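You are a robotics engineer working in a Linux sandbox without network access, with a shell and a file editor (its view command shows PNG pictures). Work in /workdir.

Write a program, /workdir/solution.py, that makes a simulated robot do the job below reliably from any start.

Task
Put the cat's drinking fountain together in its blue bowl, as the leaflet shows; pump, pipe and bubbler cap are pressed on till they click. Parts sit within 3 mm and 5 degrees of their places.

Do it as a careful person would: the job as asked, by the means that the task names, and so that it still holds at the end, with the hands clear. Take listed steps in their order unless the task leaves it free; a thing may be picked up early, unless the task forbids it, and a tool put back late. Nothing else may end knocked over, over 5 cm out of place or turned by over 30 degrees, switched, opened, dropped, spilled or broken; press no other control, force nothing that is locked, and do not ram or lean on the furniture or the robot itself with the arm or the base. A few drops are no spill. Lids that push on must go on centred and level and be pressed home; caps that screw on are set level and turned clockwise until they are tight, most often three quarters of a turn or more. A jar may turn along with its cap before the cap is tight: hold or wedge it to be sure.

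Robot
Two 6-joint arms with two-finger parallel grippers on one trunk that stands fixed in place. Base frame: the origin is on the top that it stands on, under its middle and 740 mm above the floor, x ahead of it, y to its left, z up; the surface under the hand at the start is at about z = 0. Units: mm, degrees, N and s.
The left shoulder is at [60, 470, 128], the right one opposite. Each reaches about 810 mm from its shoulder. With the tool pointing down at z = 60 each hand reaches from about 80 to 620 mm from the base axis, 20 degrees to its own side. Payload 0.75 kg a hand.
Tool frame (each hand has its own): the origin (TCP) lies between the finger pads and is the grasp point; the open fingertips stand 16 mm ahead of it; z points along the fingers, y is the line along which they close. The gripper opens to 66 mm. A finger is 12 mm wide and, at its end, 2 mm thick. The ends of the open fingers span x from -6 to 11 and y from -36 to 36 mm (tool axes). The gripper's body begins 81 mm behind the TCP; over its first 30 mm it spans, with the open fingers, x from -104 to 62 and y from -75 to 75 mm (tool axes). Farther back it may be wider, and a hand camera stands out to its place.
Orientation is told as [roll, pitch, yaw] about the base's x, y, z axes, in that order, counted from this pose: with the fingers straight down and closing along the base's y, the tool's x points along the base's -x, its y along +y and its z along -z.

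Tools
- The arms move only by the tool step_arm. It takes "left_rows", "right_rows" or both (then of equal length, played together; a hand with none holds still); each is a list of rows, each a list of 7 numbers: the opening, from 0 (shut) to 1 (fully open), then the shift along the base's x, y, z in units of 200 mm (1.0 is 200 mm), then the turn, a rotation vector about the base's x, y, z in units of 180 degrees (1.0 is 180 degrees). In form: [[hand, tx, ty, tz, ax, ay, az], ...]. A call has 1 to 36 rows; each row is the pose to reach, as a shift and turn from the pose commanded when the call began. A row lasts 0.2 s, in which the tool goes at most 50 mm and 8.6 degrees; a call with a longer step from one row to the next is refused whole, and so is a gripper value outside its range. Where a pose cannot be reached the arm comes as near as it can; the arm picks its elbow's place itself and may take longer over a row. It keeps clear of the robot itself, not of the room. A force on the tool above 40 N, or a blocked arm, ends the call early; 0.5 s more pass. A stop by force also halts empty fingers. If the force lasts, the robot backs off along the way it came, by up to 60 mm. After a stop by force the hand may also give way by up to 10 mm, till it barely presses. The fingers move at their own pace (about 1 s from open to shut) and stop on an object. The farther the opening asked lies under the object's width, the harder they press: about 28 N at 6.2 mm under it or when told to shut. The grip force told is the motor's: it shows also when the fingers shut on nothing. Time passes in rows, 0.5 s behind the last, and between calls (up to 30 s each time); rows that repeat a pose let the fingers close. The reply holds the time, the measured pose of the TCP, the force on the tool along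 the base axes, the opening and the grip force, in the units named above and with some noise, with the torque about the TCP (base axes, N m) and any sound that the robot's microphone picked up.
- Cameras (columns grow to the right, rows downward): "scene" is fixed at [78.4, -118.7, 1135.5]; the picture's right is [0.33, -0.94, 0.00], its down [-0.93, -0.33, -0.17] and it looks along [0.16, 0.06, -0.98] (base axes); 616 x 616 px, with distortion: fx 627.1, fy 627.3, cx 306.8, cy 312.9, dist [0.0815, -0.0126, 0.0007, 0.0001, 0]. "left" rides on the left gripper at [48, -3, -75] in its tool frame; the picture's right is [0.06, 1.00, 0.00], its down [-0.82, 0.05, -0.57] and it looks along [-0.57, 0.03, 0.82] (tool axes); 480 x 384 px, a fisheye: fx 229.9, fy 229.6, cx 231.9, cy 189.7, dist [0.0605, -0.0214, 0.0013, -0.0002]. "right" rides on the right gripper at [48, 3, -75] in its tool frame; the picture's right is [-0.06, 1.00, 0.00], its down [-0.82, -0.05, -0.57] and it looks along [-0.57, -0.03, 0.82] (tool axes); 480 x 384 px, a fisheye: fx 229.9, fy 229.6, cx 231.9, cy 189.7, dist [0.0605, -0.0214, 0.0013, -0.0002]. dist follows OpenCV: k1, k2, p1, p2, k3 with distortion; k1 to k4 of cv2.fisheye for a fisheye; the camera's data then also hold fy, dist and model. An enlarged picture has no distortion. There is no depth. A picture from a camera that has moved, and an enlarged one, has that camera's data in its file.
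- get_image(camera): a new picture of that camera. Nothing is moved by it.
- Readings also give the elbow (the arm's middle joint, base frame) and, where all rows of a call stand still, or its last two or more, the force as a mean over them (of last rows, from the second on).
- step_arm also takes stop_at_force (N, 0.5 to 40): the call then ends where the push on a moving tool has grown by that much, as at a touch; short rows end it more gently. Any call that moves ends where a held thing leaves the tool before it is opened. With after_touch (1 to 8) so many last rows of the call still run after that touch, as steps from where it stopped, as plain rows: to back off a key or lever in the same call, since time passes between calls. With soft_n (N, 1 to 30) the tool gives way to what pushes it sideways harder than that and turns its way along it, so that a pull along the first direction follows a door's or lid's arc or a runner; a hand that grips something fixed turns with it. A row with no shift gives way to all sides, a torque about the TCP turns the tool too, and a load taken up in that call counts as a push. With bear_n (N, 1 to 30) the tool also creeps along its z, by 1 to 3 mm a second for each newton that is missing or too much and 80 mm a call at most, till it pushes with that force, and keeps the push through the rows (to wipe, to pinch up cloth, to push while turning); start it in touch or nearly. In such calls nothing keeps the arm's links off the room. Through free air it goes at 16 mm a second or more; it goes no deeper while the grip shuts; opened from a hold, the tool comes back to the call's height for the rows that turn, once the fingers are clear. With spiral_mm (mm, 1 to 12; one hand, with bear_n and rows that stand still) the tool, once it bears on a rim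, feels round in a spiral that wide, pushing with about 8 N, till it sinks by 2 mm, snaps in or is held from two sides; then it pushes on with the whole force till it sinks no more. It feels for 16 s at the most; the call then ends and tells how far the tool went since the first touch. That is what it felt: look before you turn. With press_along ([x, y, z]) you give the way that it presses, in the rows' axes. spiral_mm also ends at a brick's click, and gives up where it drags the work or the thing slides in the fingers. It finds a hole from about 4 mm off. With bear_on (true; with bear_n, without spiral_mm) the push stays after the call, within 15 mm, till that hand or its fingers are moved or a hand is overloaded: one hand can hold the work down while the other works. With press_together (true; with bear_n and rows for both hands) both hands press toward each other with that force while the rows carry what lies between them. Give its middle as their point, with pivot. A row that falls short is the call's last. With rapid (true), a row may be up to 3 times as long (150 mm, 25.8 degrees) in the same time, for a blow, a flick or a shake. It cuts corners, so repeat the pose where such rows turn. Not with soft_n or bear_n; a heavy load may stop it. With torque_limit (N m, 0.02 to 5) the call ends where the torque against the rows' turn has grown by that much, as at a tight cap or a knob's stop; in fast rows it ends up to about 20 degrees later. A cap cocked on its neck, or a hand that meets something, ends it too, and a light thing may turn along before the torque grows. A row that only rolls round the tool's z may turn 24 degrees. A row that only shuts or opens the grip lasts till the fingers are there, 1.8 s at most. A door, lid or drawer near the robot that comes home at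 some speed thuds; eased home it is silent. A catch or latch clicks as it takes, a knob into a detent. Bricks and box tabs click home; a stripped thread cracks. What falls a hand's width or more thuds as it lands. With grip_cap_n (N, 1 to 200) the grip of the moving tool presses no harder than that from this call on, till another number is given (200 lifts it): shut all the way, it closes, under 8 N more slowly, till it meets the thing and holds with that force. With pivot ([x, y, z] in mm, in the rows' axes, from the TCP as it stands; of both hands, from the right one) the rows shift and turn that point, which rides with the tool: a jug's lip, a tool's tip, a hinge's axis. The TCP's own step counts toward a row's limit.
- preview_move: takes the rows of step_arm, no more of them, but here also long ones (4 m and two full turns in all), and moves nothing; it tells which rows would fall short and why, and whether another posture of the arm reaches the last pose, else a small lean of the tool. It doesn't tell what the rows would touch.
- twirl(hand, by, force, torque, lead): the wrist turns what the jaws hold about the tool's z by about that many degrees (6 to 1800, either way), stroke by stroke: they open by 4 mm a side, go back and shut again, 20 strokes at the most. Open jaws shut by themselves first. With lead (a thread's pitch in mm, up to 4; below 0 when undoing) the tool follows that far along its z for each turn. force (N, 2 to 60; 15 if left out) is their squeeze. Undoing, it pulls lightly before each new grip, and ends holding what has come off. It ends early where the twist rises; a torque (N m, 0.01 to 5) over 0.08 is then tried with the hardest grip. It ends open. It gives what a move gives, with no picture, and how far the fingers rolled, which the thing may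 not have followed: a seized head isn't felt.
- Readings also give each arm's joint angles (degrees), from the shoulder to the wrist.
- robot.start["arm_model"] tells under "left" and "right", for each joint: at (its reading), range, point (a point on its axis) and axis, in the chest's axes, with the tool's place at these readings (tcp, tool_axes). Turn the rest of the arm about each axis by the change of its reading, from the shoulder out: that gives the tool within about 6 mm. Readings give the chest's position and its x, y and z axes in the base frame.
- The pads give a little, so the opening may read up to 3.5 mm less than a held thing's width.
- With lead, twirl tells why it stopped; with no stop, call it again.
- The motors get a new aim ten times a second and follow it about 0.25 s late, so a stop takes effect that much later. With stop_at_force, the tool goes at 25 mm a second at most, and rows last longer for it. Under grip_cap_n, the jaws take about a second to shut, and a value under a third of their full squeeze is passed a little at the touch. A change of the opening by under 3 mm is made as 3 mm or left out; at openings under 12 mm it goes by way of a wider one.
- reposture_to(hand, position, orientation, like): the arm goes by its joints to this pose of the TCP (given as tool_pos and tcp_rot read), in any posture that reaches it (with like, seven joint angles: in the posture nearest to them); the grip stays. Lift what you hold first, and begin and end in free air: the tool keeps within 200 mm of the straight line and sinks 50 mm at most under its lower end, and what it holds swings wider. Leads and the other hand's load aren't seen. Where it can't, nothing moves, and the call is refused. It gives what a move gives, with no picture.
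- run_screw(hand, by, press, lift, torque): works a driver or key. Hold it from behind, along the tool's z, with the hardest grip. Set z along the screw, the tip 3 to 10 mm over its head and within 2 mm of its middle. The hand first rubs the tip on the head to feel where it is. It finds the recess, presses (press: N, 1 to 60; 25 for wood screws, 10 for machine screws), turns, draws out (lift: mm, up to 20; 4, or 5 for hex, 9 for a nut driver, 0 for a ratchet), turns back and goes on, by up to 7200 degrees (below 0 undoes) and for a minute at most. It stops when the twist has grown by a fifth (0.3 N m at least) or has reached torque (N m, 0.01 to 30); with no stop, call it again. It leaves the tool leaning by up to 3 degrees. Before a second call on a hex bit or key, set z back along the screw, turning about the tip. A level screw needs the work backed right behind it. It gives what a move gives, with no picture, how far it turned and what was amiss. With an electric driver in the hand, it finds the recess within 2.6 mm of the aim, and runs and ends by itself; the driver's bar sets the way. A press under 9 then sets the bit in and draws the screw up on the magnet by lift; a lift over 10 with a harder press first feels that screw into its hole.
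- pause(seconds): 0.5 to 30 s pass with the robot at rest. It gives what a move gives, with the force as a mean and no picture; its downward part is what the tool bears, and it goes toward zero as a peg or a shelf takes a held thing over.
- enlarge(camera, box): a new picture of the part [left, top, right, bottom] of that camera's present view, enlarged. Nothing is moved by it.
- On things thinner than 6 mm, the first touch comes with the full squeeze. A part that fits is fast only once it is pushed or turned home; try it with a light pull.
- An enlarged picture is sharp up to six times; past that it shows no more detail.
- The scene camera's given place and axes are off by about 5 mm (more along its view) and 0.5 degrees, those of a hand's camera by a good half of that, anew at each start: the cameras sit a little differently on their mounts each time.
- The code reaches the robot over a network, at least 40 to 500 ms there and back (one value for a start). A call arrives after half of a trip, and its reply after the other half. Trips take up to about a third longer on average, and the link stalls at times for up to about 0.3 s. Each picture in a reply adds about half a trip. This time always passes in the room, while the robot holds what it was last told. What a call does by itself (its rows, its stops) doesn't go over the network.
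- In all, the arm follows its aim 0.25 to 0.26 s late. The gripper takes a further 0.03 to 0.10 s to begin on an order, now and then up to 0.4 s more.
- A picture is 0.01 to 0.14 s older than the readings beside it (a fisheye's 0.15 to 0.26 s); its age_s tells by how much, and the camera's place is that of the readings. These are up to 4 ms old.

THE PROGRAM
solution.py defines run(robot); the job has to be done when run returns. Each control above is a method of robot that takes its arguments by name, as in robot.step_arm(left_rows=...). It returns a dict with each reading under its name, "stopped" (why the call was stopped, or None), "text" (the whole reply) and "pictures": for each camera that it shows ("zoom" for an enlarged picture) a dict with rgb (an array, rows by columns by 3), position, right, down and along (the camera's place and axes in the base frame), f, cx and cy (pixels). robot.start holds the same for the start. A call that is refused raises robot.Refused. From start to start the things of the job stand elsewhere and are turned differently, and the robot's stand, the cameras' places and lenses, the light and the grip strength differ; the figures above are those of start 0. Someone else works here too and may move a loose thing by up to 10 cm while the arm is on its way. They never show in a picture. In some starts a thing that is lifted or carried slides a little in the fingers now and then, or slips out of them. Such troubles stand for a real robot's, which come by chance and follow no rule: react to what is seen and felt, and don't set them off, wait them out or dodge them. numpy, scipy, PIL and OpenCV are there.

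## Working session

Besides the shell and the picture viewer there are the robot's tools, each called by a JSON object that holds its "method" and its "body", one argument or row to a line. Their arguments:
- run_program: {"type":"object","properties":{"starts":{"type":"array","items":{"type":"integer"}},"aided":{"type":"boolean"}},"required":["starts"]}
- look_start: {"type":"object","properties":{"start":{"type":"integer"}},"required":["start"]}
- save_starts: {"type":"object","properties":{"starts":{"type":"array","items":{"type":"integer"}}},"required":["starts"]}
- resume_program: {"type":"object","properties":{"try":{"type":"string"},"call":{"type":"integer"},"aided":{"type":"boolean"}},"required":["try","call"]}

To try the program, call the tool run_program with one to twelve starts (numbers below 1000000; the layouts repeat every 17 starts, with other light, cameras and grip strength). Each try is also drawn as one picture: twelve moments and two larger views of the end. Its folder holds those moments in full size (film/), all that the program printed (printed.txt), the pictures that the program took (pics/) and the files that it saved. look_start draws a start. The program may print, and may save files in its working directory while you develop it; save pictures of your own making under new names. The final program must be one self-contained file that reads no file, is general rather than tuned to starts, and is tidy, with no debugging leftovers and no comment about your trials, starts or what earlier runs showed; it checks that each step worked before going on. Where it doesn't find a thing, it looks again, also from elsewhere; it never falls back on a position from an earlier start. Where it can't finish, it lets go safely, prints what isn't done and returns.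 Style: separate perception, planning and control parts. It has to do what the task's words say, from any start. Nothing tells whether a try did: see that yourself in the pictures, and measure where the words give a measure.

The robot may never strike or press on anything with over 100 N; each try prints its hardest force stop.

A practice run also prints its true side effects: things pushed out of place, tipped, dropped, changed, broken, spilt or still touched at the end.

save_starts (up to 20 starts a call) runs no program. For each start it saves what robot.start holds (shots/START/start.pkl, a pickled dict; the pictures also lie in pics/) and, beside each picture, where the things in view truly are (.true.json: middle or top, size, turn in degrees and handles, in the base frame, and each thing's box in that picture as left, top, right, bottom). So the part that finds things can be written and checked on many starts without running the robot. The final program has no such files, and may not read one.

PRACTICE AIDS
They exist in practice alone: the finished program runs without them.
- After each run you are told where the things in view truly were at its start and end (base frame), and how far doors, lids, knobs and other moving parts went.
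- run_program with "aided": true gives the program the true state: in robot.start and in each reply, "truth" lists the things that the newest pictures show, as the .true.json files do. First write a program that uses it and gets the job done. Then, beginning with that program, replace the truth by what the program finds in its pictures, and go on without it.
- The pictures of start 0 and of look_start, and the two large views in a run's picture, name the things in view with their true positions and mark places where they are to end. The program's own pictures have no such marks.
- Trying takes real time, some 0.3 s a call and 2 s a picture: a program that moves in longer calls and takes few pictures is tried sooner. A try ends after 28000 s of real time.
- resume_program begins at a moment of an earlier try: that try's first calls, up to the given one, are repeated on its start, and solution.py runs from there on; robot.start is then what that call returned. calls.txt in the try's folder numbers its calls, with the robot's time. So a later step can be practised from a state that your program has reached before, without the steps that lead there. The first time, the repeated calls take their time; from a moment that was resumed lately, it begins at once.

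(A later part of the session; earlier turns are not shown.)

```bash
cd /workdir && cat src/d_hand.py src/e_world.py src/f_find.py
```

```text
# ======================================================================================
# The robot's build: fingers, hand camera and the arm's kinematics.
# ======================================================================================

FULL_OPENING = 66.0
FINGERTIP = 16.0
PINCH_POINT = pose([2.5, 0, 14])
UPPER_ARM_BEND = 11.225
CAMERA_PLACE = np.array([48.0, 0.0, -75.0])
SIGHT_ANGLE = 14.0  # from the tool's axis to the middle of what the camera sees past the fingers


class Fingers:
    """The two fingers in the tool's frame, at a given opening."""

    EDGES = np.array([[(9.2, 0.8, 12.2), (16.1, 15.3, -21.9)],
                      [(1.1, -0.1, 16.2), (-3.1, 0.1, 15.0)],
                      [(-2.9, 0.15, 14.1), (-16.1, 3.8, -23.3)]])
    BLOCKS = ([(8.5, -0.3, 16.5), (8.5, 2, 16.5), (-3.5, -0.3, 16.5), (-3.5, 2, 16.5),
               (21, 6, -40), (21, 24, -40), (-32, 7.5, -58), (-32, 28, -58)],
              [(23, 6.5, -33), (23, 27, -33), (27, 7, -44), (27, 29, -44),
               (20, 7, -85), (20, 34, -85), (-32, 8, -60), (-32, 8, -85), (-32, 34, -85), (-32, 30, -58)])

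    def __init__(self, gap):
        self.gap = gap

    def both(self, points):
        one = np.asarray(points, float) + [0, self.gap / 2, 0]
        return one, one * [1, -1, 1]

    def outline(self, eye, focal):
        points, tangents = [], []
        for a, b in np.concatenate(self.both(self.EDGES)):
            count = int(np.linalg.norm(b - a) * 0.7) + 4
            points.append(np.linspace(a, b, count))
            tangents.append(np.tile(unit(b - a), (count, 1)))
        return np.vstack(points), np.vstack(tangents), np.ones(sum(map(len, points)))

    def blank(self, view, mount):
        """Marks the part of a hand camera's view that the gripper fills."""
        mask = np.zeros_like(view.clear)
        for block in self.BLOCKS:
            for corners in self.both(block):
                t = np.linspace(0, 1, 9)[:, None, None, None]
                points = apply(inverse(mount), (corners[:, None] * t + corners * (1 - t)).reshape(-1, 3))
                points = points[points[:, 2] > 0.35 * np.linalg.norm(points, axis=1)]
                cv2.fillConvexPoly(mask, cv2.convexHull(view.pixels(points).round().astype(np.int32)), 1)
        if view.fisheye:
            mask[-45:] = 1
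        view.clear[cv2.dilate(mask, np.ones((5, 5), np.uint8)) > 0] = 0


class Linkage:
    """One arm's kinematics. Joint angles are counted alike for both arms."""

    def __init__(self, model, chest):
        points = np.array(model["point"]) + chest
        self.shoulder = points[1]
        self.upper, self.fore = np.linalg.norm(points[3] - points[1]), np.linalg.norm(points[5] - points[3])
        self.hand = np.linalg.norm(model["tcp"] + chest - points[5])
        sense = np.sign(model["axis"][0][2])
        self.sense = np.array([sense, 1, 1, sense, 1, sense])
        self.limits = np.delete(np.array(model["range"], float), 2, 0)

    def frames(self, q):
        """The tool's pose, a point on each joint's axis, and the axes."""
        base = rot_z(q[0])
        elbow = self.shoulder + (base @ rot_y(q[1] + UPPER_ARM_BEND))[:, 2] * self.upper
        fore = base @ rot_y(q[1] + q[2])
        wrist = elbow + fore[:, 2] * self.fore
        rolled = fore @ rot_z(q[3])
        hand = rolled @ rot_y(q[4]) @ rot_z(q[5])
        return (pose(wrist + hand[:, 2] * self.hand, hand),
                np.array([self.shoulder, self.shoulder, elbow, wrist, wrist, wrist]),
                np.array([UP, base[:, 1], base[:, 1], fore[:, 2], rolled[:, 1], hand[:, 2]]))

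    def forward(self, q):
        return self.frames(q)[0]

    def jacobian(self, q):
        """The tool's shift (mm) and turn (degrees) for a degree of each joint."""
        tool, points, axes = self.frames(q)
        return np.vstack([np.radians(np.cross(axes, tool[:3, 3] - points)).T, axes.T])

    def solve(self, tool):
        """The elbow-up joint angles for a pose of the tool, or None beyond the arm's length."""
        wrist = tool[:3, 3] - tool[:3, 2] * self.hand - self.shoulder
        d = np.linalg.norm(wrist)
        if not 30 < d < self.upper + self.fore - 0.01:
            return None
        heading, slope = bearing(wrist), np.degrees(np.arctan2(np.hypot(wrist[0], wrist[1]), wrist[2]))
        inner = np.degrees(np.arccos((self.upper ** 2 + d * d - self.fore ** 2) / (2 * self.upper * d)))
        outer = np.degrees(np.arccos((self.fore ** 2 + d * d - self.upper ** 2) / (2 * self.fore * d)))
        m = (rot_z(heading) @ rot_y(slope + outer)).T @ tool[:3, :3]
        return np.array([heading, slope - inner - UPPER_ARM_BEND, inner + outer + UPPER_ARM_BEND,
                         bearing(m[:, 2]), angle_between(m[:, 2], UP), bearing([-m[2, 0], m[2, 1]])])

    def loads(self, q):
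        """The arm's own weight on each joint, in the hand's weight times a metre."""
        tool, points, axes = self.frames(q)
        masses = ((points[2], 0.39, 2), (points[3], 0.26, 3), (tool[:3, 3] - 100 * tool[:3, 2], 1.0, 6))
        return sum(mass * (np.cross(UP, place - points) * axes).sum(1) * (np.arange(6) < joints)
                   for place, mass, joints in masses) / 1000


# ======================================================================================
# Perception: where the things are, and how far the arms' readings are off.
# ======================================================================================

SIDES = ("left", "right")


def is_lying(place):
    return bool(abs(place[2, 2]) < 0.5)


class Thing:
    """A part, or an assembly of parts, at a pose in the base frame."""

    def __init__(self, kind, place, model=None):
        self.kind, self.pose = kind, place
        self.model = model or Model([(SHAPES[kind], pose())])

    @property
    def corners(self):
        return self.model.corners(self.pose)

    @property
    def has_pockets(self):
        shapes = [shape for shape, _ in self.model.bodies]
        return SHAPES["tray"] in shapes and SHAPES["dish"] not in shapes

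    def play(self, shift, turn):
        """Deviations for the thing sliding and turning on the table, as far as a turn would show."""
        return np.array([shift, shift, 0, 0, 0, turn * (self.has_pockets or is_lying(self.pose))])


class World:
    """One Kalman filter over the things' poses and both arms' reading errors.

    An arm's errors are offsets and sag in its joints, offsets of its stand and of its hand,
    and a small remainder that belongs to the present posture alone.
    """

    REMAINDER = np.array([0.4, 0.4, 0.5, 0.15, 0.15, 0.1])
    ARM_SPREAD = np.r_[REMAINDER, [1.5] * 6, [0.5, 0.5, 2.0, 2.0], [2.0, 2.0, 1.5, 0.3, 0.3], [1.0] * 3, [0.3] * 3]
    TABLE_PLAY = np.array([0, 0, 0.3, 0.2, 0.2, 0.01])

    def __init__(self, links):
        self.links, self.things = links, []
        count = len(self.ARM_SPREAD)
        self.span = {side: slice(i * count, (i + 1) * count) for i, side in enumerate(SIDES)}
        self.errors = {side: np.zeros(count) for side in SIDES}
        self.covariance = np.diag(np.tile(self.ARM_SPREAD, 2) ** 2)
        self.leaflet, self.blocked = None, {side: [] for side in SIDES}

    def effects(self, side, q):
        """The shift and turn of the tool for a unit of each of the arm's errors."""
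        link = self.links[side]
        tool, joints = link.forward(q), link.jacobian(q)
        return np.hstack([np.eye(6), joints, (joints * link.loads(q))[:, 1:5],
                          carried(tool[:3, 3] - link.shoulder)[:, :5], np.kron(np.eye(2), tool[:3, :3])])

    def tool(self, side, q):
        """Where the tool truly is at these joint readings."""
        return nudged(self.links[side].forward(q), self.effects(side, q) @ self.errors[side])

    def joints(self, side, tool):
        """The joint readings that truly bring the tool to a pose, or None."""
        q = self.links[side].solve(tool)
        for _ in range(2):
            if q is not None:
                q = self.links[side].solve(nudged(tool, -self.effects(side, q) @ self.errors[side]))
        return q

    def moved(self, side, change):
        """Lets go of the remainder as the posture changes."""
        keep = np.exp(-np.abs(change).max() / 25)
        index = np.arange(6) + self.span[side].start
        self.errors[side][:6] *= keep
        self.covariance[index] *= keep
        self.covariance[:, index] *= keep
        self.covariance[index, index] += (1 - keep ** 2) * self.REMAINDER ** 2

    def index(self, thing):
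        return np.arange(6) + 2 * len(self.ARM_SPREAD) + 6 * self.things.index(thing)

    def add(self, thing, spread, holder=None):
        """Takes in a thing; if its pose is reckoned from a holding arm, it shares that arm's errors."""
        rows = np.zeros((6, len(self.covariance)))
        if holder:
            lever = thing.pose[:3, 3] - holder.tool[:3, 3]
            rows[:, self.span[holder.side]] = carried(lever) @ self.effects(holder.side, holder.q)
        link = self.covariance @ rows.T
        self.covariance = np.block([[self.covariance, link], [link.T, rows @ link + np.diag(np.square(spread))]])
        self.things.append(thing)

    def add_resting(self, thing):
        """Takes in a thing that rests on the table, about at its pose."""
        self.add(thing, thing.play(4, 5) + self.TABLE_PLAY)

    def remove(self, thing):
        index = self.index(thing)
        self.covariance = np.delete(np.delete(self.covariance, index, 0), index, 1)
        self.things.remove(thing)

    def doubt(self, thing, spread):
        """Allows for the thing having moved by about this much."""
        index = self.index(thing)
        self.covariance[index, index] += np.square(spread)

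    def sensitivity(self, view, thing):
        """How the thing's pose, as seen in a hand's view and in its own axes, hangs on the state."""
        rows = np.zeros((6, len(self.covariance)))
        rows[:, self.index(thing)] = np.eye(6)
        lever = thing.pose[:3, 3] - view.tool[:3, 3]
        rows[:, self.span[view.side]] = -carried(lever) @ self.effects(view.side, view.q)
        return np.kron(np.eye(2), thing.pose[:3, :3].T) @ rows

    def expected_spread(self, view, thing):
        rows = self.sensitivity(view, thing)
        return rows @ self.covariance @ rows.T + fit_bias(view, thing.model, thing.pose)

    def update(self, view, thing, fit, gate=30.0):
        """Takes in a fit of the thing to the view, unless it is too unlikely."""
        rows = self.sensitivity(view, thing)
        spread = self.expected_spread(view, thing)
        damping = np.linalg.inv(np.eye(6) + fit.information @ spread)
        push = damping @ (fit.information @ six_of(inverse(thing.pose) @ fit.pose) + fit.pull)
        if push @ spread @ push > gate:
            return False
        link = self.covariance @ rows.T
        change = link @ push
        self.covariance -= link @ damping @ fit.information @ link.T
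        self.covariance = (self.covariance + self.covariance.T) / 2
        for side in SIDES:
            self.errors[side] += change[self.span[side]]
        for other in self.things:
            other.pose = nudged(other.pose, change[self.index(other)])
        self.place_view(view)
        return True

    def add_sighted(self, thing, view):
        """Takes in a thing that rests on the table, of which the view tells the direction alone."""
        self.add(thing, thing.play(60, 7) + self.TABLE_PLAY)
        ray = unit(apply(inverse(thing.pose), view.pose[:3, 3]))
        across = block_diag((np.eye(3) - np.outer(ray, ray)) / 3.0 ** 2, np.zeros((3, 3)))
        self.update(view, thing, Fit(thing.pose, across, np.zeros(6), 1.0, 0))

    def place_view(self, view):
        """Gives a hand camera's view the pose that suits the present estimate."""
        view.tool = self.tool(view.side, view.q)
        view.pose = view.tool @ view.mount


def fit_bias(view, model, place):
    """The covariance of what a fit gets wrong however many edges it finds: above all, the range."""
    ray = apply(inverse(place), view.pose[:3, 3])
    distance, radius = np.linalg.norm(ray), max(shape.radius for shape, _ in model.bodies)
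    blur = 0.1 + 0.25 * distance / view.focal[0]
    return block_diag(np.outer(ray, ray) * (blur / radius) ** 2 + np.eye(3) * blur ** 2,
                      np.eye(3) * np.degrees(blur / radius) ** 2)


# ======================================================================================
# Perception: finding the leaflet and the loose parts on the table.
# ======================================================================================

TABLE = ((-20.0, -620.0), (730.0, 620.0))
LEAFLET_WIDTH, LEAFLET_HEIGHT, LEAFLET_DEPTH, LEAFLET_LEAN = 420.0, 265.0, 193.0, 27.0
TRUNK = (((0, 0), 52, 45), ((0, 0), 38, 100), ((-20, 0), 42, 700))
ARM_STAND = ((105, 22), (70, 170))

# Blueness, greenness and lightness beside the table's wood, and how much each may vary.
COLOURS = {"bowl": ((0.85, 0.05, -0.4), (0.15, 0.05, 0.3)), "pump": ((0.47, -0.03, -0.75), (0.07, 0.05, 0.2)),
           "sleeve": ((0.95, -0.04, -0.5), (0.14, 0.04, 0.25)), "pipe": ((0.45, -0.04, 0.05), (0.06, 0.03, 0.22)),
           "tray": ((0.41, -0.03, 0.3), (0.06, 0.03, 0.22)), "pod": ((0.55, 0.18, -0.5), (0.08, 0.045, 0.25)),
           "dish": ((0.48, -0.03, 0.05), (0.06, 0.03, 0.3)), "ring": ((-0.45, -0.07, -0.35), (0.15, 0.05, 0.3)),
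           "cup": ((0.67, 0.01, -0.3), (0.12, 0.05, 0.28)), "cap": ((0.41, -0.03, 0.35), (0.06, 0.03, 0.22))}


def fixed_columns(world):
    """The trunk and the arms' stands, as (centre, radius, height)."""
    return [*TRUNK, *((link.shoulder[:2], *size) for link in world.links.values() for size in ARM_STAND)]


def sheet_points(across, up):
    """Points of the leaflet's leaning sheet; its origin is the middle of its front edge."""
    across, up = np.broadcast_arrays(np.asarray(across, float), np.asarray(up, float))
    return np.stack([up * np.tan(np.radians(LEAFLET_LEAN)), across, up], -1).reshape(-1, 3)


def grown(mask, pixels):
    return cv2.dilate(mask.astype(np.uint8), cv2.getStructuringElement(cv2.MORPH_ELLIPSE, (2 * pixels + 1,) * 2)) > 0


class Overview:
    """A wide view of the table, with its colours told apart from the wood."""

    def __init__(self, view):
        self.view = view
        ground = view.ground(np.indices(view.size[::-1])[::-1].transpose(1, 2, 0), 0)[..., :2]
        self.table = (view.clear > 0) & (ground > TABLE[0]).all(2) & (ground < TABLE[1]).all(2)
        colour = np.log(cv2.GaussianBlur(view.rgb, (0, 0), 0.7) + 10)
        blue = colour[..., 2] - colour[..., 0]
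        colour -= np.median(colour[self.table & (blue <= np.percentile(blue[self.table], 40))], 0)
        self.tints = colour @ np.array([[-1, -0.5, 1 / 3], [0, 1, 1 / 3], [1, -0.5, 1 / 3]])
        self.not_wood = np.abs(self.tints[..., 0] - 0.03) > 0.25

    def at(self, image, points):
        """The image's values where the points show, and 0 where they don't."""
        pixels = self.view.project(points)
        shown = self.view.shows(pixels)
        u, v = np.moveaxis(pixels.round().astype(int), -1, 0) * shown
        return image[v, u] * shown

    def open_table(self, world, things):
        """The mask of the table where neither the robot, the leaflet nor one of these things hides it."""
        hidden = np.zeros_like(self.table)
        for centre, radius, height in fixed_columns(world):
            hidden |= self.view.cover(np.vstack([circle(radius, z, 24, centre) for z in (0, min(height, 170))]))
        for thing in things:
            hidden |= self.view.cover(thing.corners)
        if world.leaflet is not None:
            sheet = sheet_points(np.linspace(-0.5, 0.5, 12)[:, None] * LEAFLET_WIDTH, np.linspace(0, LEAFLET_HEIGHT, 8))
            foot = sheet * [LEAFLET_DEPTH / sheet[:, 0].max(), 1, 0]
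            hidden |= grown(self.view.cover(apply(world.leaflet, np.vstack([sheet, foot]))), 2)
        return self.table & ~grown(hidden, 2)

    def blobs(self, free):
        """Masks of the patches that are not wood, the largest first."""
        patches = ndimage.binary_opening(ndimage.binary_closing(self.not_wood & free) & free, np.ones((2, 2)))
        labels, _ = ndimage.label(ndimage.binary_fill_holes(patches) & free)
        sizes = np.bincount(labels.ravel())[1:]
        return [labels == index + 1 for index in np.argsort(-sizes) if sizes[index] >= 60]

    def mismatch(self, blob, kind):
        """How far the blob's colour is from that of a kind of part, in squared deviations."""
        blue, green, light = self.tints[blob & self.not_wood].T
        mean, spread = COLOURS[kind]
        return (((np.array([np.median(blue), np.percentile(green, 85), np.median(light)]) - mean) / spread) ** 2).sum()

    def overlay(self, blob, free, model, stance):
        """Slides a part's silhouette over the blob: its best pose, and how well the two then overlap."""
        middle = model.corners(stance).mean(0)
        place = shifted(stance, self.view.ground(np.argwhere(blob).mean(0)[::-1], middle[2]) - middle)
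        votes = np.where(blob, 1.0, -1.0 * free).astype(np.float32)
        for _ in range(2):
            outline = self.view.cover(model.corners(place))
            if not outline.any():
                return place, 0.0
            window = ndimage.find_objects(outline.astype(int))[0]
            reach = int(np.sqrt(outline.sum()) / 2) + 2
            around = np.pad(votes, reach)[tuple(slice(part.start, part.stop + 2 * reach) for part in window)]
            scores = cv2.matchTemplate(around, outline[window].astype(np.float32), cv2.TM_CCORR)
            middle = model.corners(place).mean(0)
            pixel = self.view.project(middle) + cv2.minMaxLoc(scores)[3] - reach
            place = shifted(place, self.view.ground(pixel, middle[2]) - middle)
        corners = model.corners(place)
        outline = self.view.cover(corners)
        in_sight = min((outline & free).sum() / max(outline.sum(), 1), self.at(self.view.clear, corners).mean() + 0.15)
        return place, (outline & blob).sum() / (outline & free | blob).sum() * min(1, in_sight / 0.7)

    def guesses(self, blob, free, fountain, toppled):
        """The things, each at a pose, that the blob may be by its colour and outline: as laid out, or toppled."""
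        spots = self.view.ground(np.argwhere(blob)[:, ::-1], 10)[:, :2]
        heading = bearing(np.linalg.eigh(np.cov(spots.T))[1][:, 1])
        filled = len(fountain.bodies) > 1
        options = [Thing("bowl", pose(), fountain)] if filled and not toppled else []
        options += [Thing(kind, stance) for kind in COLOURS for stance in stances(kind, heading, toppled)
                    if self.mismatch(blob, kind) < 14 and not (filled and kind == "bowl")]
        things = []
        for option in options:
            place, overlap = self.overlay(blob, free, option.model, option.pose)
            if overlap > 0.55:
                spins = range(0, 360 if option.kind == "bowl" else 120, 20) if option.has_pockets else [0]
                things += [Thing(option.kind, spun(place, spin), option.model) for spin in spins]
        return things


def lying(kind, heading):
    """The pose of a part that lies on its side, with its axis toward the heading."""
    shape = SHAPES[kind]
    slopes = np.arange(80, 100, 0.1)
    drops = np.array([(shape.start @ [np.sin(slope), -np.cos(slope)]).max() for slope in np.radians(slopes)])
    best = np.argmin(drops + np.cos(np.radians(slopes)) * shape.height / 2)
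    return pose(UP * drops[best], rot_z(heading) @ rot_y(slopes[best]))


def stances(kind, heading, toppled):
    """The poses in which a part may rest on the table, when its outline is longest toward the heading."""
    if toppled:
        return [lying(kind, turn) for turn in range(0, 360, 18) if kind in ("pump", "cap")]
    if kind == "pipe":
        return [lying(kind, heading), lying(kind, heading + 180), pose()]
    return [pose()]


def find_leaflet(overviews):
    """The leaflet's pose that best parts white paper from wood along its front and sides, or None."""
    half = LEAFLET_WIDTH / 2
    along, rising = np.linspace(-half + 8, half - 8, 15), np.linspace(8, 110, 6)
    sides = np.array([[-1], [1]])
    maps = [(overview, np.where(overview.not_wood, np.clip(overview.tints[..., 2] * 2 + 1.2, -1, 1), -1.0),
             np.where(overview.not_wood, -1.0, 1.0)) for overview in overviews]
    best, steps = np.array([480.0, 0.0, 0.0]), np.array([20.0, 20.0, 6.0])
    for counts, margin in (((12, 20, 7), 18), ((3, 3, 3), 9), ((3, 3, 3), 5), ((3, 3, 3), 4)):
        inside = np.vstack([sheet_points(along, margin), sheet_points(sides * (half - margin), rising)])
        outside = np.vstack([sheet_points(along, 0) - [margin, 0, 0], sheet_points(sides * (half + margin), rising)])
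        options = best + steps * np.array(list(product(*(range(-count, count + 1) for count in counts))))
        turns = Rotation.from_euler("z", options[:, 2:], degrees=True).as_matrix()
        scores = np.zeros((len(options), len(inside)))
        for overview, paper, wood in maps:
            on, off = (overview.at(image, points @ turns.transpose(0, 2, 1) + options[:, None] * [1, 1, 0])
                       for image, points in ((paper, inside), (wood, outside)))
            scores += np.where(on * off == 0, 0, np.minimum(on, off) + 0.5 * (on + off)) / 2
        scores = np.clip(scores, -2, 2).mean(1)
        best, steps = options[scores.argmax()], steps / 2.5
    return pose(best * [1, 1, 0], rot_z(best[2])) if scores.max() > 0.4 else None
```

```bash
cd /workdir && cat src/h_plan.py
```

```text
# ======================================================================================
# Planning: room for the arm, grasps and routes.
# ======================================================================================

def block_points(corners, spacing):
    """Points on the faces of a block, from its 2 x 2 x 2 corners."""
    corners = np.array(corners, float).reshape(2, 2, 2, 3)
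    lengths = [np.linalg.norm(np.diff(corners, axis=axis), axis=3).max() for axis in range(3)]
    steps = np.array(list(product(*(np.linspace(0, 1, int(length / spacing) + 2) for length in lengths))))
    steps = steps[(steps % 1 == 0).any(1)]
    return np.einsum("ni,nj,nk,ijkc->nc", *(np.stack([1 - t, t], 1) for t in steps.T), corners)


def finger_points(lower, upper, spacing):
    """Points on a piece of finger between two (x range, y range, z) sections."""
    return block_points([(x, y, z) for xs, ys, z in (lower, upper) for x in xs for y in ys], spacing)


class Hull:
    """Points on the gripper, in the tool's frame, each with the room that it must be given."""

    FINGER = np.vstack([finger_points(((-3.5, 8.5), (0, 2), 16), ((-10, 12), (2, 8), -2), 3.5),
                        finger_points(((-10, 12), (2, 8), -2), ((-25, 24), (6, 25), -40), 6),
                        finger_points(((-25, 27), (6, 29), -40), ((-33, 27), (7, 38), -81), 7)])
    BODY = np.vstack([block_points(list(product(*ranges)), 16) for ranges in (
        ((-38, 38), (-75, 75), (-115, -81)),
        ((36, 62), (-16, 16), (-95, -64)),
        ((-104, -38), (-25, 25), (-115, -81)),
        ((-130, -50), (-25, 25), (-160, -115)))])

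    def __init__(self, gap, load=None, caution=1.0):
        self.points = np.vstack([*Fingers(gap).both(self.FINGER), self.BODY])
        self.room = caution * np.interp(-self.points[:, 2], [-16, 0, 40, 81], [0.5, 2, 5, 9])
        if load is not None:
            rims = np.vstack([circle(r, z, int(8 + r / 2)) for r, z in SHAPES[load.kind].start])
            self.points = np.vstack([self.points, apply(load.pose, rims)])
            self.room = np.r_[self.room, np.zeros(len(rims))]


WALL_Y = 615.0


def column_distance(points, centre, radius, height):
    return np.maximum(np.hypot(points[:, 0] - centre[0], points[:, 1] - centre[1]) - radius, points[:, 2] - height)


def leaflet_distance(points, place):
    """Distance to the wedge that the leaflet fills; its origin is the middle of its front edge."""
    x, y, z = apply(inverse(place), points).T
    lean = np.radians(LEAFLET_LEAN)
    beyond = np.stack([z * np.sin(lean) - x * np.cos(lean), np.abs(y) - LEAFLET_WIDTH / 2,
                       z - LEAFLET_HEIGHT, x - LEAFLET_DEPTH])
    return np.where(beyond.max(0) > 0, np.linalg.norm(np.maximum(beyond, 0), axis=0), beyond.max(0))


class Space:
    """Tells how much room an arm has in a posture."""

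    AMPLE, LOFT = 30.0, 125.0

    def __init__(self, world, side, ignore=None):
        self.world, self.side, self.link = world, side, world.links[side]
        self.bodies = [(shape, thing.pose @ place) for thing in world.things if thing is not ignore
                       for shape, place in thing.model.bodies]
        self.columns = fixed_columns(world)

    def clearance(self, points, room, skim):
        above = np.where(skim & (points[:, 2] > room), np.inf, points[:, 2])
        distance = np.minimum(above, WALL_Y - np.abs(points[:, 1]))
        for column in self.columns:
            distance = np.minimum(distance, column_distance(points, *column))
        if self.world.leaflet is not None:
            distance = np.minimum(distance, leaflet_distance(points, self.world.leaflet) - np.clip(room, 2, 8))
        least = min(self.AMPLE, (distance - room).min())
        for shape, place in self.bodies:
            local = apply(inverse(place), points)
            near = column_distance(local, (0, 0), shape.radius, shape.height) - room < least
            if near.any():
                least = min(least, (shape.distance(local[near]) - room[near]).min())
        return least

    def room(self, q, hull, skim=False):
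        """The least room to spare; with skim, the table counts only where it would be touched."""
        tool, joints, _ = self.link.frames(q)
        bend = joints[0] + (rot_z(q[0]) @ rot_y(q[1]))[:, 2] * self.link.upper
        spine = np.vstack([bend, np.linspace(joints[2], joints[3], 8), apply(tool, np.outer([-165, -135], UP))])
        return self.clearance(np.vstack([apply(tool, hull.points), spine]),
                              np.r_[hull.room, [48.0] * len(spine)], skim)

    def strain(self, q):
        """A cost for a stretched or once blocked arm, a straight wrist and joints near their stops; inf beyond."""
        if q is None:
            return np.inf
        margins = np.minimum(q - self.link.limits[:, 0], self.link.limits[:, 1] - q)
        margins = np.r_[margins, (q[2] - UPPER_ARM_BEND - 10) / 2, q[4] - 12]
        blocked = any(np.abs(q - posture).max() < 12 for posture in self.world.blocked[self.side])
        return np.inf if margins.min() < 4 else (np.maximum(0, 1 - margins / 22) ** 2).sum() * 6 + 20 * blocked

    def cost(self, tool, hull, heights):
        """What speaks against taking the tool straight through these heights over a pose."""
        postures = [self.link.solve(shifted(tool, UP * height)) for height in heights]
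        strain = max(self.strain(q) for q in postures)
        if strain == np.inf or np.abs(postures[-1] - postures[0]).max() > 90:
            return np.inf
        least = np.inf
        for q in postures:
            least = min(least, self.room(q, hull, skim=True))
            if least < 0:
                return np.inf
        return strain + 3 * max(0, 1 - least / 8) ** 2

    def raised(self, q, height):
        """The posture with the tool higher by about this much: straight up, or else swung up from the shoulder."""
        higher = self.link.solve(shifted(self.link.forward(q), UP * height))
        near = self.strain(higher) < np.inf and np.abs(higher - q).max() < 90
        return higher if near else q - [0, height / 8, 0, 0, 0, 0]

    def route(self, start, goal, hull):
        """Postures that lead from start to goal with room to spare, or with the most that is found.

        Since things may have been moved, the first choice is to keep high above the table.
        """
        def folded(q):
            return np.array([q[0], min(q[1], -20), 85, q[3] / 2, np.clip(q[4], 30, 100), q[5]])

        lifts = [(q, self.LOFT - self.link.forward(q)[2, 3]) for q in (start, goal)]
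        routes = [[start, *(self.raised(q, lift) for q, lift in lifts if lift > 12), goal], [start, goal]]
        for height in (50, 110, 180, 260):
            first, last = self.raised(start, height), self.raised(goal, height)
            routes += [[start, first, goal], [start, last, goal], [start, first, last, goal]]
        routes.append([start, self.raised(start, 60), folded(start), folded(goal), self.raised(goal, 60), goal])
        ends = self.room(start, hull), self.room(goal, hull)
        best, best_lack = None, np.inf
        for route in routes:
            path = spaced(route, self.link, 20, 8)
            steps = np.arange(len(path))
            needed = np.minimum(np.minimum(ends[0] + 3 * steps, ends[1] + 3 * steps[::-1]) - 1, 22)
            lack = -np.inf
            for q, need in zip(path, needed):
                room = self.room(q, hull)
                lack = max(lack, need - room + 3 * max(0, min(*ends, 10) - 1 - room))
                if lack >= best_lack:
                    break
            if lack < best_lack:
                best, best_lack = route, lack
            if best_lack <= 0:
                break
        return best


def spaced(route, link, shift, turn):
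    """Postures along a route, so close that the tool's steps keep within the shift and the turn."""
    path = [route[0]]
    for a, b in zip(route, route[1:]):
        speeds = np.abs([link.jacobian(q) @ (b - a) for q in np.linspace(a, b, 5)])
        count = max(np.linalg.norm(speeds[:, :3], axis=1).max() / shift,
                    np.linalg.norm(speeds[:, 3:], axis=1).max() / turn)
        path += list(np.linspace(a, b, int(count) + 2)[1:])
    return path


class Hold:
    """How a part is taken: the fingertips' height on it and its width there.

    A soft part is only pinched a little, to keep it round, and is pushed down with the fingers at the tamp opening.
    """

    def __init__(self, height, width, pinch=None, tamp=None):
        self.height, self.width, self.pinch, self.tamp, self.soft = height, width, pinch, tamp, pinch is not None
        self.opening, self.release = min(FULL_OPENING, width + min(16, width / 2)), min(FULL_OPENING, width + 8)


HOLDS = {"pump": Hold(16, 44), "sleeve": Hold(11, 59, 2.2, 50), "pipe": Hold(72, 18), "tray": Hold(12, 30),
         "pod": Hold(8.5, 40), "dish": Hold(7, 32), "ring": Hold(2.8, 32, 1.4, 25), "cup": Hold(11.5, 58),
         "cap": Hold(7, 32)}
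HOVER = 55.0
CAUTIONS = (1.0, 0.6, 0.25, 0.05)  # shares of the usual room round the gripper, to be tried in turn


class Grasp:
    """A part, an arm, the tool's pose in the part's frame, and the part's poses where it is taken and left."""

    def __init__(self, thing, side, grip, source, target, cost):
        self.thing, self.side, self.grip = thing, side, grip
        self.source, self.target, self.cost = source, target, cost


def grip_pose(kind, angle):
    """The tool in a standing part's frame, leaning by the angle, with its lowest corner at the hold's height."""
    lean = np.radians(abs(angle))
    height = HOLDS[kind].height + 2 * np.cos(lean) + 6 * np.sin(lean)
    return pose(UP * height, tool_rotation(0, angle)) @ inverse(PINCH_POINT)


def lying_grip_pose(kind, angle, height, roll):
    """The tool in a lying part's frame, at an angle to its axis and rolled about it, just clear of the table."""
    lean, slant = np.radians(abs(abs(angle) - 90)), np.radians(abs(roll))
    axis = apply(lying(kind, 0), UP * height)[2]
    corner = min(7.0, (axis - 1.5 - (HOLDS[kind].opening / 2 + 2) * np.sin(slant)) / np.cos(slant))
    depth = (corner - 6 * np.sin(lean)) / np.cos(lean)
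    return pose(UP * height, tool_rotation(roll, angle)) @ pose([-2.5, 0, depth - FINGERTIP])


def grips(kind, source, target):
    """Poses of the tool in the part's frame that may suit both its poses, each with its cost, the cheapest first."""
    height = HOLDS[kind].height
    if not is_lying(source):
        options = [(grip_pose(kind, lean), (lean / 18) ** 2) for lean in range(-36, 43, 6)]
    elif not is_lying(target):
        options = [(lying_grip_pose(kind, angle, max(height, 11), 0), cost)
                   for angle, cost in ((-63, 0), (-55, 0.3), (-70, 0.8), (-47, 1.5), (-75, 2), (-39, 3), (48, 3))]
    else:
        places = (height, 0), (SHAPES[kind].height - height, 0), (SHAPES[kind].height - 8, 3)
        options = [(lying_grip_pose(kind, end * (90 + lean), place, roll), cost + abs(lean) / 18 + abs(roll) / 4)
                   for lean, end, (place, cost), roll in product(range(-54, 55, 9), (1, -1), places, range(-30, 31, 6))]
    return sorted(options, key=lambda option: option[1])


def spins_for(place, spacing):
    """The turns of a part about its own axis to choose from; a lying part has its x straight up or down."""
    if is_lying(place):
        return bearing(place[2, :2]) + np.array([0, 180])
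    return np.arange(0, 360, spacing)


def best_pose(space, places, grip, hull, heights, spacing=15):
    """Of the part's possible poses, with all their spins, the one that suits the grip best."""
    options = []
    for place in places:
        for spin in spins_for(place, spacing):
            part = spun(place, spin)
            q = space.link.solve(part @ grip)
            if space.strain(q) < np.inf:
                options.append((space.strain(q) + (q[3] / 90) ** 2 + 0.3 * (q[5] / 120) ** 2, part))
    best = (np.inf, None)
    for awkward, part in sorted(options, key=lambda option: option[0]):
        if awkward >= best[0]:
            break
        q = space.link.solve(part @ grip)
        cost = space.cost(part @ grip, hull, heights) - space.strain(q) + awkward
        if cost < best[0]:
            best = (cost, part)
    return best


def plan_grasp(world, thing, targets, rise, caution=1.0, ignore=None):
    """The best way to bring a part to one of the targets, which it enters from the rise above."""
    wide, narrow = Hull(HOLDS[thing.kind].opening, caution=caution), Hull(HOLDS[thing.kind].release)
    best = None
    for (grip, cost), side in product(grips(thing.kind, thing.pose, targets[0]), SIDES):
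        if best and cost >= best.cost:
            break
        space = Space(world, side, ignore or thing)
        taking, source = best_pose(space, [thing.pose], grip, wide, (0, 20, HOVER))
        if best and cost + taking >= best.cost or source is None:
            continue
        leaving, target = best_pose(space, targets, grip, narrow, (0, rise / 2, rise + 25))
        if target is not None and (best is None or cost + taking + leaving < best.cost):
            best = Grasp(thing, side, grip, source, target, cost + taking + leaving)
    return best


def resting_places(world, thing, standing):
    """Poses for a part on free patches of the table, roomy and near ones first.

    To be turned upright, the lying pipe should point to a shoulder, and a short part across that line.
    """
    here = thing.corners.mean(0) * [1, 1, 0]
    spots = np.array([here, *product(range(200, 480, 45), range(-360, 361, 45), [0])])
    space, options = Space(world, SIDES[0], thing), []
    for spot, turn in product(spots, (0,) if standing or thing.kind == "pipe" else (80, -80)):
        shoulder = min((link.shoulder for link in world.links.values()), key=lambda at: np.linalg.norm(at - spot))
        stance = pose() if standing else lying(thing.kind, bearing(shoulder - spot) + turn)
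        place = shifted(stance, spot - thing.model.corners(stance).mean(0) * [1, 1, 0])
        corners = thing.model.corners(place) + UP
        room = space.clearance(np.vstack([corners, (corners + spot + UP) / 2]), np.zeros(2 * len(corners)), skim=True)
        if room > 4:
            options.append((np.linalg.norm(spot - here) + 30 * max(0, 28 - room), place))
    return [place for _, place in sorted(options, key=lambda option: option[0])]


def stopovers(world, thing, targets, rise):
    """Groups of places on the table from which a part can be brought to a target, or at least be stood up."""
    def leading_to(goals, height, standing, most):
        def leads_on(place):
            onward = plan_grasp(world, Thing(thing.kind, place), goals, height, ignore=thing)
            return onward and onward.cost < most
        return list(islice(filter(leads_on, resting_places(world, thing, standing)[:30]), 5))

    if is_lying(thing.pose):
        yield leading_to(targets, rise, False, 4)
    stands = leading_to(targets, rise, True, 4)
    yield stands
    if is_lying(thing.pose) and stands:
        yield leading_to(stands, 20, False, 8)


def plan_fetch(world, things, targets, rise):
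    """The best grasp on one of like things, with less room if need be, and whether it leads right to a target."""
    for caution in CAUTIONS:
        grasps = [plan_grasp(world, thing, targets, rise, caution) for thing in things]
        if any(grasps):
            return min(filter(None, grasps), key=lambda grasp: grasp.cost), True
        for places in filter(None, stopovers(world, things[0], targets, rise)):
            detour = plan_grasp(world, things[0], places, 20, caution)
            if detour:
                return detour, False
    return None, False


def viewpoint(world, side, point, distance, slant):
    """A pose of the tool with room round it, from which its camera sees the point at about that slant."""
    space, hull = Space(world, side), Hull(FULL_OPENING)
    best = (np.inf, None)
    for turn, lean, farther in product((0, 25, -25, 50, -50, 80, -80), (0, -9, 9, -18, 18), (0, 70)):
        cost = (turn / 60) ** 2 + (lean / 10) ** 2 + farther / 25
        if cost < best[0]:
            rotation = tool_rotation(bearing(point - space.link.shoulder) + turn, slant + lean - SIGHT_ANGLE)
            tool = pose(point, rotation) @ pose(-CAMERA_PLACE - rot_y(-SIGHT_ANGLE)[:, 2] * (distance + farther))
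            q = space.link.solve(tool)
            cost += space.strain(q)
            if cost < best[0] and space.room(q, hull) > 20:
                best = (cost, tool)
    return best[1]
```

```bash
cd /workdir && cat src/k_arm.py; cat dev/build.sh dev/aid.py dev/sol_dev.py dev/ed.py dev/tr.sh; ls dev runs | head -120
```

```text
# ======================================================================================
# Control: moving one arm precisely in spite of its soft joints, and taking its pictures.
# ======================================================================================

# Tolerances for steering: three shifts and three turns, in the base's axes.
ROUGH = np.array([1.5, 1.5, 2.0, 1.0, 1.0, 2.0])
PINCH = np.array([1.2, 1.2, 0.8, 1.5, 1.5, 3.0])
FINE = np.array([0.45, 0.45, 1.6, 1.2, 1.2, 6.0])
SLIDE = np.array([0.5, 0.5, 2.0, 0.8, 0.8, 3.0])


class Mishap(Exception):
    """Something went otherwise than planned, and the step needs a fresh look: what, and where."""

    def __init__(self, what, spot=None):
        super().__init__(what, spot)


class Arm:
    """One arm with its gripper and camera.

    A joint sags under its load and sticks within a band of friction. Each move allows for both,
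    so the arm keeps track of where each joint's aim stands in its band: the slack.
    """

    SAG = np.array([0.0, 1.68, 1.54, 4.0, 3.3, 0.0])
    BAND = np.array([0.22, 0.09, 0.45, 0.10, 0.08, 0.33])
    BAND_GROWTH = np.array([0.0, 0.93, 0.0, 2.0, 2.5, 0.0])
    SCATTER = np.array([0.13, 0.20, 0.28, 0.12, 0.17, 0.20])
    SOFTNESS = np.array([0.22, 0.22, 0.22, 0.54, 0.47, 0.54])  # degrees for a newton metre
    MOST_ROWS = 36

    def __init__(self, robot, side, world, sounds):
        self.robot, self.side, self.world, self.sounds = robot, side, world, sounds
        self.link, self.load = world.links[side], None
        self.q, self.slack, self.opening = None, np.zeros(6), FULL_OPENING
        self.read(robot.start)
        view = View(robot.start["pictures"][side])
        self.given_mount = view.pose = inverse(self.link.forward(self.q)) @ view.pose
        self.lens = view
        fingers = fit_model([view], Fingers(self.gap), pose(), [2.5, 2.5, 2.5, 0.01, 0.01, 0.01], tries=300)
        self.mount = inverse(fingers.pose) @ self.given_mount

    def read(self, reply):
        key = self.side + "_"
        tool = pose(reply[key + "tool_pos"],
                    Rotation.from_euler("xyz", reply[key + "tcp_rot"], degrees=True).as_matrix() @ TOOL_DOWN)
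        q = np.delete(reply[key + "joint angles"], 2) * self.link.sense
        slopes = self.link.jacobian(q)
        q = q + np.linalg.solve(slopes.T @ slopes + 0.02 * np.eye(6), slopes.T @ difference(tool, self.link.forward(q)))
        if self.q is not None:
            self.world.moved(self.side, q - self.q)
        self.q, self.gap, self.reply = q, reply[key + "finger_gap"], reply

    @property
    def tool(self):
        return self.world.tool(self.side, self.q)

    def band(self, q):
        return self.BAND + self.BAND_GROWTH * np.abs(self.link.loads(q))

    def aim(self, q, slack):
        return self.link.forward(q - self.SAG * self.link.loads(q) + slack)

    def send(self, changes, **options):
        """Plays rows of shifts and turns from the present aim, and tells whether they ran to their end."""
        rows = [[float(self.opening / FULL_OPENING), *map(float, change / [200, 200, 200, 180, 180, 180])]
                for change in changes]
        try:
            reply = self.robot.step_arm(**{self.side + "_rows": rows}, **options)
        except self.robot.Refused as refusal:
            raise Mishap(f"a move was refused ({refusal})") from refusal
        self.read(reply)
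        self.sounds.update(re.findall(r"[a-z]+", str(reply.get("heard") or "")))
        if reply["stopped"] or reply.get("heard"): trace("   !!", self.side, reply["stopped"], reply.get("heard"), self.gap)  # dev
        if reply["stopped"]:
            self.slack = np.zeros(6)
        if self.load and ("left the tool" in str(reply["stopped"]) or self.gap < 0.7 * HOLDS[self.load.kind].width):
            self.drop_load()
        return not reply["stopped"]

    def drop_load(self):
        kind, self.load = self.load.kind, None
        raise Mishap(f"the {kind} left the fingers", self.tool[:3, 3])

    def follow(self, route, shift=34, turn=7):
        """Takes the joints along a route of postures, easing into the last; joints at rest are relaxed."""
        path = spaced([self.q, *route], self.link, shift, turn)
        if np.linalg.norm(self.link.jacobian(path[-1]) @ (path[-1] - path[-2])) > 10:
            path[-1:] = [path[-2] + (path[-1] - path[-2]) * share for share in (0.6, 0.9, 1.0)]
        ways = np.sign(np.diff(path, axis=0).round(6))
        aims = [self.aim(self.q, self.slack)] + [self.aim(q, way * self.band(q)) for q, way in zip(path[1:], ways)]
        index = 1
        while index < len(aims):
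            step = difference(aims[index], aims[index - 1])
            if np.linalg.norm(step[:3]) > 48 or np.linalg.norm(step[3:]) > 8.3:
                aims.insert(index, nudged(aims[index - 1], step / 2))
            else:
                index += 1
        before = self.q
        for first in range(1, len(aims), self.MOST_ROWS):
            if not self.send([difference(aim, aims[first - 1]) for aim in aims[first:first + self.MOST_ROWS]]):
                return False
        band = self.band(self.q)
        slack = np.clip(ways[-1] * band + path[-1] - self.q, -band, band)
        self.slack = np.where((self.q - before) * ways[-1] > 1.0, ways[-1] * band, slack)
        return True

    def travel(self, tool, above=0):
        """Takes the tool to a pose, or about so far above it, by a route with room to spare, cutting no corners."""
        goal = None if tool is None else self.world.joints(self.side, tool)
        if goal is None:
            raise Mishap("a pose is out of reach")
        if not self.load and self.opening < self.gap - 4:
            self.grip(self.opening)
        hull = Hull(self.gap, self.load) if self.load else Hull(max(self.gap, self.opening))
        space = Space(self.world, self.side)
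        route = space.route(self.q, space.raised(goal, above) if above else goal, hull)
        for posture in route[1:]:
            ran = self.follow([posture])
            trace("travel", self.side, len(route), difference(self.link.forward(posture), self.link.forward(self.q)))  # dev
            if not ran or np.linalg.norm(difference(self.link.forward(posture), self.link.forward(self.q))[:3]) > 16:
                self.world.blocked[self.side].append(posture)
                raise Mishap("the arm was held up on its way")

    def park(self):
        sign = np.sign(self.link.shoulder[1])
        tool = pose([300, 450 * sign, 280], tool_rotation(-10 * sign, 10))
        if np.linalg.norm(self.tool[:3, 3] - tool[:3, 3]) > 40:
            self.travel(tool)

    def rise(self, height):
        """Lifts the tool straight up."""
        self.steer(pose(), shifted(self.tool, UP * height), SLIDE, moves=1)

    def steer(self, frame, target, tolerance, moves=4):
        """Brings a frame that rides on the tool to a target, to within six tolerances if it can.

        Every joint that moves adds some scatter, so each move uses only the joints that are worth it.
        A move that falls far short has met something, and is the last. Returns what is left of the way.
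        """
        for move in range(moves):
            now = self.tool @ frame
            way = difference(target, now) / tolerance
            if np.abs(way).max() <= 1 or move and np.linalg.norm((way * tolerance)[:3]) > 9:
                break
            slopes = carried(now[:3, 3] - self.tool[:3, 3]) @ self.link.jacobian(self.q) / tolerance[:, None]
            best, change = way @ way, None
            for used in map(np.array, product((False, True), repeat=6)):
                step = np.zeros(6)
                step[used] = np.linalg.solve(slopes[:, used].T @ slopes[:, used] + 0.02 * np.eye(used.sum()),
                                             slopes[:, used].T @ way)
                cost = ((way - slopes @ step) ** 2).sum() + ((slopes * self.SCATTER * used) ** 2).sum() * 0.7
                if cost < best - 1e-6:
                    best, change = cost, step
            if change is None:
                break
            if not self.follow(self.straight(frame, change), shift=14, turn=4):
                break
        return difference(target, self.tool @ frame)

    def straight(self, frame, change):
        """Postures that keep the frame on the straight line along which a change of the joints starts."""
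        start, used = self.tool @ frame, change != 0
        way = carried(start[:3, 3] - self.tool[:3, 3]) @ self.link.jacobian(self.q) @ change
        if np.abs(change).max() < 2:
            return [self.q + change]
        q, route, weights = self.q.copy(), [], np.array([1, 1, 1, 1.5, 1.5, 1.5])
        for share in np.linspace(0, 1, int(np.linalg.norm(way[:3]) / 14) + 2)[1:]:
            for _ in range(3):
                tool = self.world.tool(self.side, q)
                now = tool @ frame
                slopes = (carried(now[:3, 3] - tool[:3, 3]) @ self.link.jacobian(q))[:, used] * weights[:, None]
                q[used] += np.linalg.solve(slopes.T @ slopes + 0.05 * np.eye(used.sum()),
                                           slopes.T @ (difference(nudged(start, way * share), now) * weights))
            route.append(q.copy())
        return route

    def grip(self, opening):
        """Moves the fingers and waits for them."""
        self.opening = opening
        if not self.send(np.zeros((3, 6))):
            self.send(np.zeros((3, 6)))

    def pinch(self, hold):
        """Closes on a soft part just far enough to feel it. The fingers make no short steps, so each try opens them."""
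        for share in (1.0, 1.4, 1.8):
            if share > 1:
                self.grip(hold.width + 4)
            self.grip(hold.width - share * hold.pinch)
            trace("pinch", self.opening, self.gap, self.reply[self.side + "_gripper_force"])  # dev
            if self.reply[self.side + "_gripper_force"] >= 1.0:
                break

    def release(self):
        """Opens the fingers a little way."""
        self.load = None
        self.grip(min(FULL_OPENING, self.gap + 9))

    def bear(self, force, seconds, **options):
        """Presses straight down with the force."""
        self.send(np.zeros((int(seconds / 0.2), 6)), bear_n=force, press_along=[0, 0, -1], **options)
        self.slack = self.band(self.q) * np.sign(np.linalg.lstsq(self.link.jacobian(self.q), -np.eye(6)[2],
                                                                 rcond=None)[0].round(2))

    def push(self, force):
        """Presses the held part down along its axis and no other way: each joint's aim leads as far as it gives."""
        slopes = carried(self.tool[:3, :3] @ self.load.pose[:3, 3]) @ self.link.jacobian(self.q)
        torques = -force * np.degrees(slopes[2]) / 1000
        slack = self.SOFTNESS * torques + self.band(self.q) * np.tanh(torques / 0.5)
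        aims = [self.aim(self.q, self.slack + (slack - self.slack) * share) for share in (0, 0.3, 0.6, 0.9, 1, 1, 1)]
        before = self.q
        if self.send([difference(aim, aims[0]) for aim in aims[1:]]):
            self.slack = slack + before - self.q

    def look(self, points=None):
        """A picture from the hand's camera; enlarged round the points, if any are given."""
        if points is None:
            picture = self.robot.get_image(camera=self.side)["pictures"][self.side]
        else:
            pixels = self.lens.pixels(apply(inverse(self.tool @ self.mount), points))
            low, high = np.maximum(pixels.min(0), 0), np.minimum(pixels.max(0), self.lens.size)
            half = np.clip((high - low).max() / 2 + 8, 45, 160)
            middle = np.clip((low + high) / 2, half, self.lens.size - half)
            box = [int(value) for value in np.r_[middle - half, middle + half]]
            picture = self.robot.enlarge(camera=self.side, box=box)["pictures"]["zoom"]
        view = View(picture)
        camera = self.link.forward(self.q) @ self.given_mount
        view.side, view.q = self.side, self.q
        view.mount = self.mount @ pose(rotation=camera[:3, :3].T @ view.pose[:3, :3])
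        self.world.place_view(view)
        Fingers(self.gap).blank(view, view.mount)
        return view
#!/bin/bash
cd /workdir
cat src/[a-z]_*.py | grep -v '# dev$' | sed 's/  # final$//' > solution.py
python -m pyflakes solution.py 2>/dev/null; python -c "import ast;ast.parse(open('solution.py').read())"; wc solution.py; awk 'length>120' solution.py | wc -l
from lib import *
import os, builtins
import lib
_out=open('trace.txt','w'); _n=[0]; _robot=[None]
def trace(*a):
    print(*[np.round(x,1) if isinstance(x,np.ndarray) else x for x in a],file=_out); _out.flush()
def snap(view,items,screens=()):
    os.makedirs('snap',exist_ok=True); _n[0]+=1
    im=draw(view,items,1,screens=screens); cv2.putText(im,str(_n[0]),(4,20),0,0.7,(0,0,255),2); cv2.imwrite(f'snap/{_n[0]:03d}.jpg',im,[1,92]); print('   #%d'%_n[0],file=_out,end=' ')
def extra(r):
    return [l for l in r['text'].split('\n') if not l.startswith(('left_','right_','chest','time_s','left joints','right joints'))]
def truth(arm,kind):
    T=arm.reply.get('truth') or []
    if not T: return
    trace('   truth',[(short(t),t['centre'],t['tilt'],t['foot_top_z']) for t in T if short(t) in (kind,'bowl')])
lib.trace,lib.snap,lib.extra,lib.truth=trace,snap,extra,truth
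import sys; sys.path.insert(0,'/workdir/dev')
from aid import *
import traceback
def run(robot):
    try: Job(Log(robot)).run()
    except Exception: print(traceback.format_exc()[-900:])
s=name=None
def edit(f):
    global s,name
    name='/workdir/src/'+f; s=open(name).read()
def sub(a,b):
    global s
    assert s.count(a)==1,(s.count(a),a); s=s.replace(a,b); open(name,'w').write(s)
def between(a,b,new):
    global s
    assert s.count(a)==1,(s.count(a),a)
    i=s.index(a); j=s.index(b,i) if b else len(s); s=s[:i]+new+s[j:]; open(name,'w').write(s)
#!/bin/bash
# usage: tr.sh run from-pattern count
f=$(ls -d /workdir/runs/$1*)/trace.txt
sed -e 's/\[ */[/g; s/  */ /g; s/\. / /g; s/\.\]/]/g' $f | awk -v p="$2" -v n="${3:-30}" '$0~p && !s {s=1} s&&c<n {print; c++}' | cut -c1-${4:-170}
dev:
__pycache__
aid.py
base.py
build.sh
cal.pkl
dims.py
e1.py
e10.py
e2.py
e3.py
e4.py
e5.py
e6.py
e7.py
e8.py
e9.py
ed.py
fing.pkl
fr.py
fr2.py
fr3.py
good_017.py
ins.sh
lib.py
mont.py
prof.py
replay.py
retr.py
snaps.py
soft.pkl
sol_dev.py
sol_drop.py
sol_fall.py
sol_fault.py
sol_roll.py
sol_topple.py
sum.py
t1.py
t10.py
t11.py
t12.py
t13.py
t14.py
t15.py
t16.py
t17.py
t18.py
t19.py
t2.py
t20.py
t21.py
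t22.py
t23.py
t24.py
t25.py
t26.py
t27.py
t28.py
t29.py
t3.py
t30.py
t31.py
t32.py
t33.py
t34.py
t35.py
t36.py
t37.py
t38.py
t39.py
t4.py
t5.py
t6.py
t7.py
t8.py
t9.py
tr.sh
views009.pkl

runs:
002_start1
003_start2
004_start0
005_start11
005_start14
005_start16
006_start0
006_start16
007_start0
008_start0
009_start0
010_start18
010_start19
010_start21
010_start25
010_start28
010_start29
010_start30
010_start33
011_start34
011_start35
011_start36
011_start38
012_start35
012_start36
012_start37
012_start39
012_start40
012_start41
012_start42
012_start43
013_start41
014_start35
014_start36
014_start40
014_start41
015_start44
015_start45
015_start46
```

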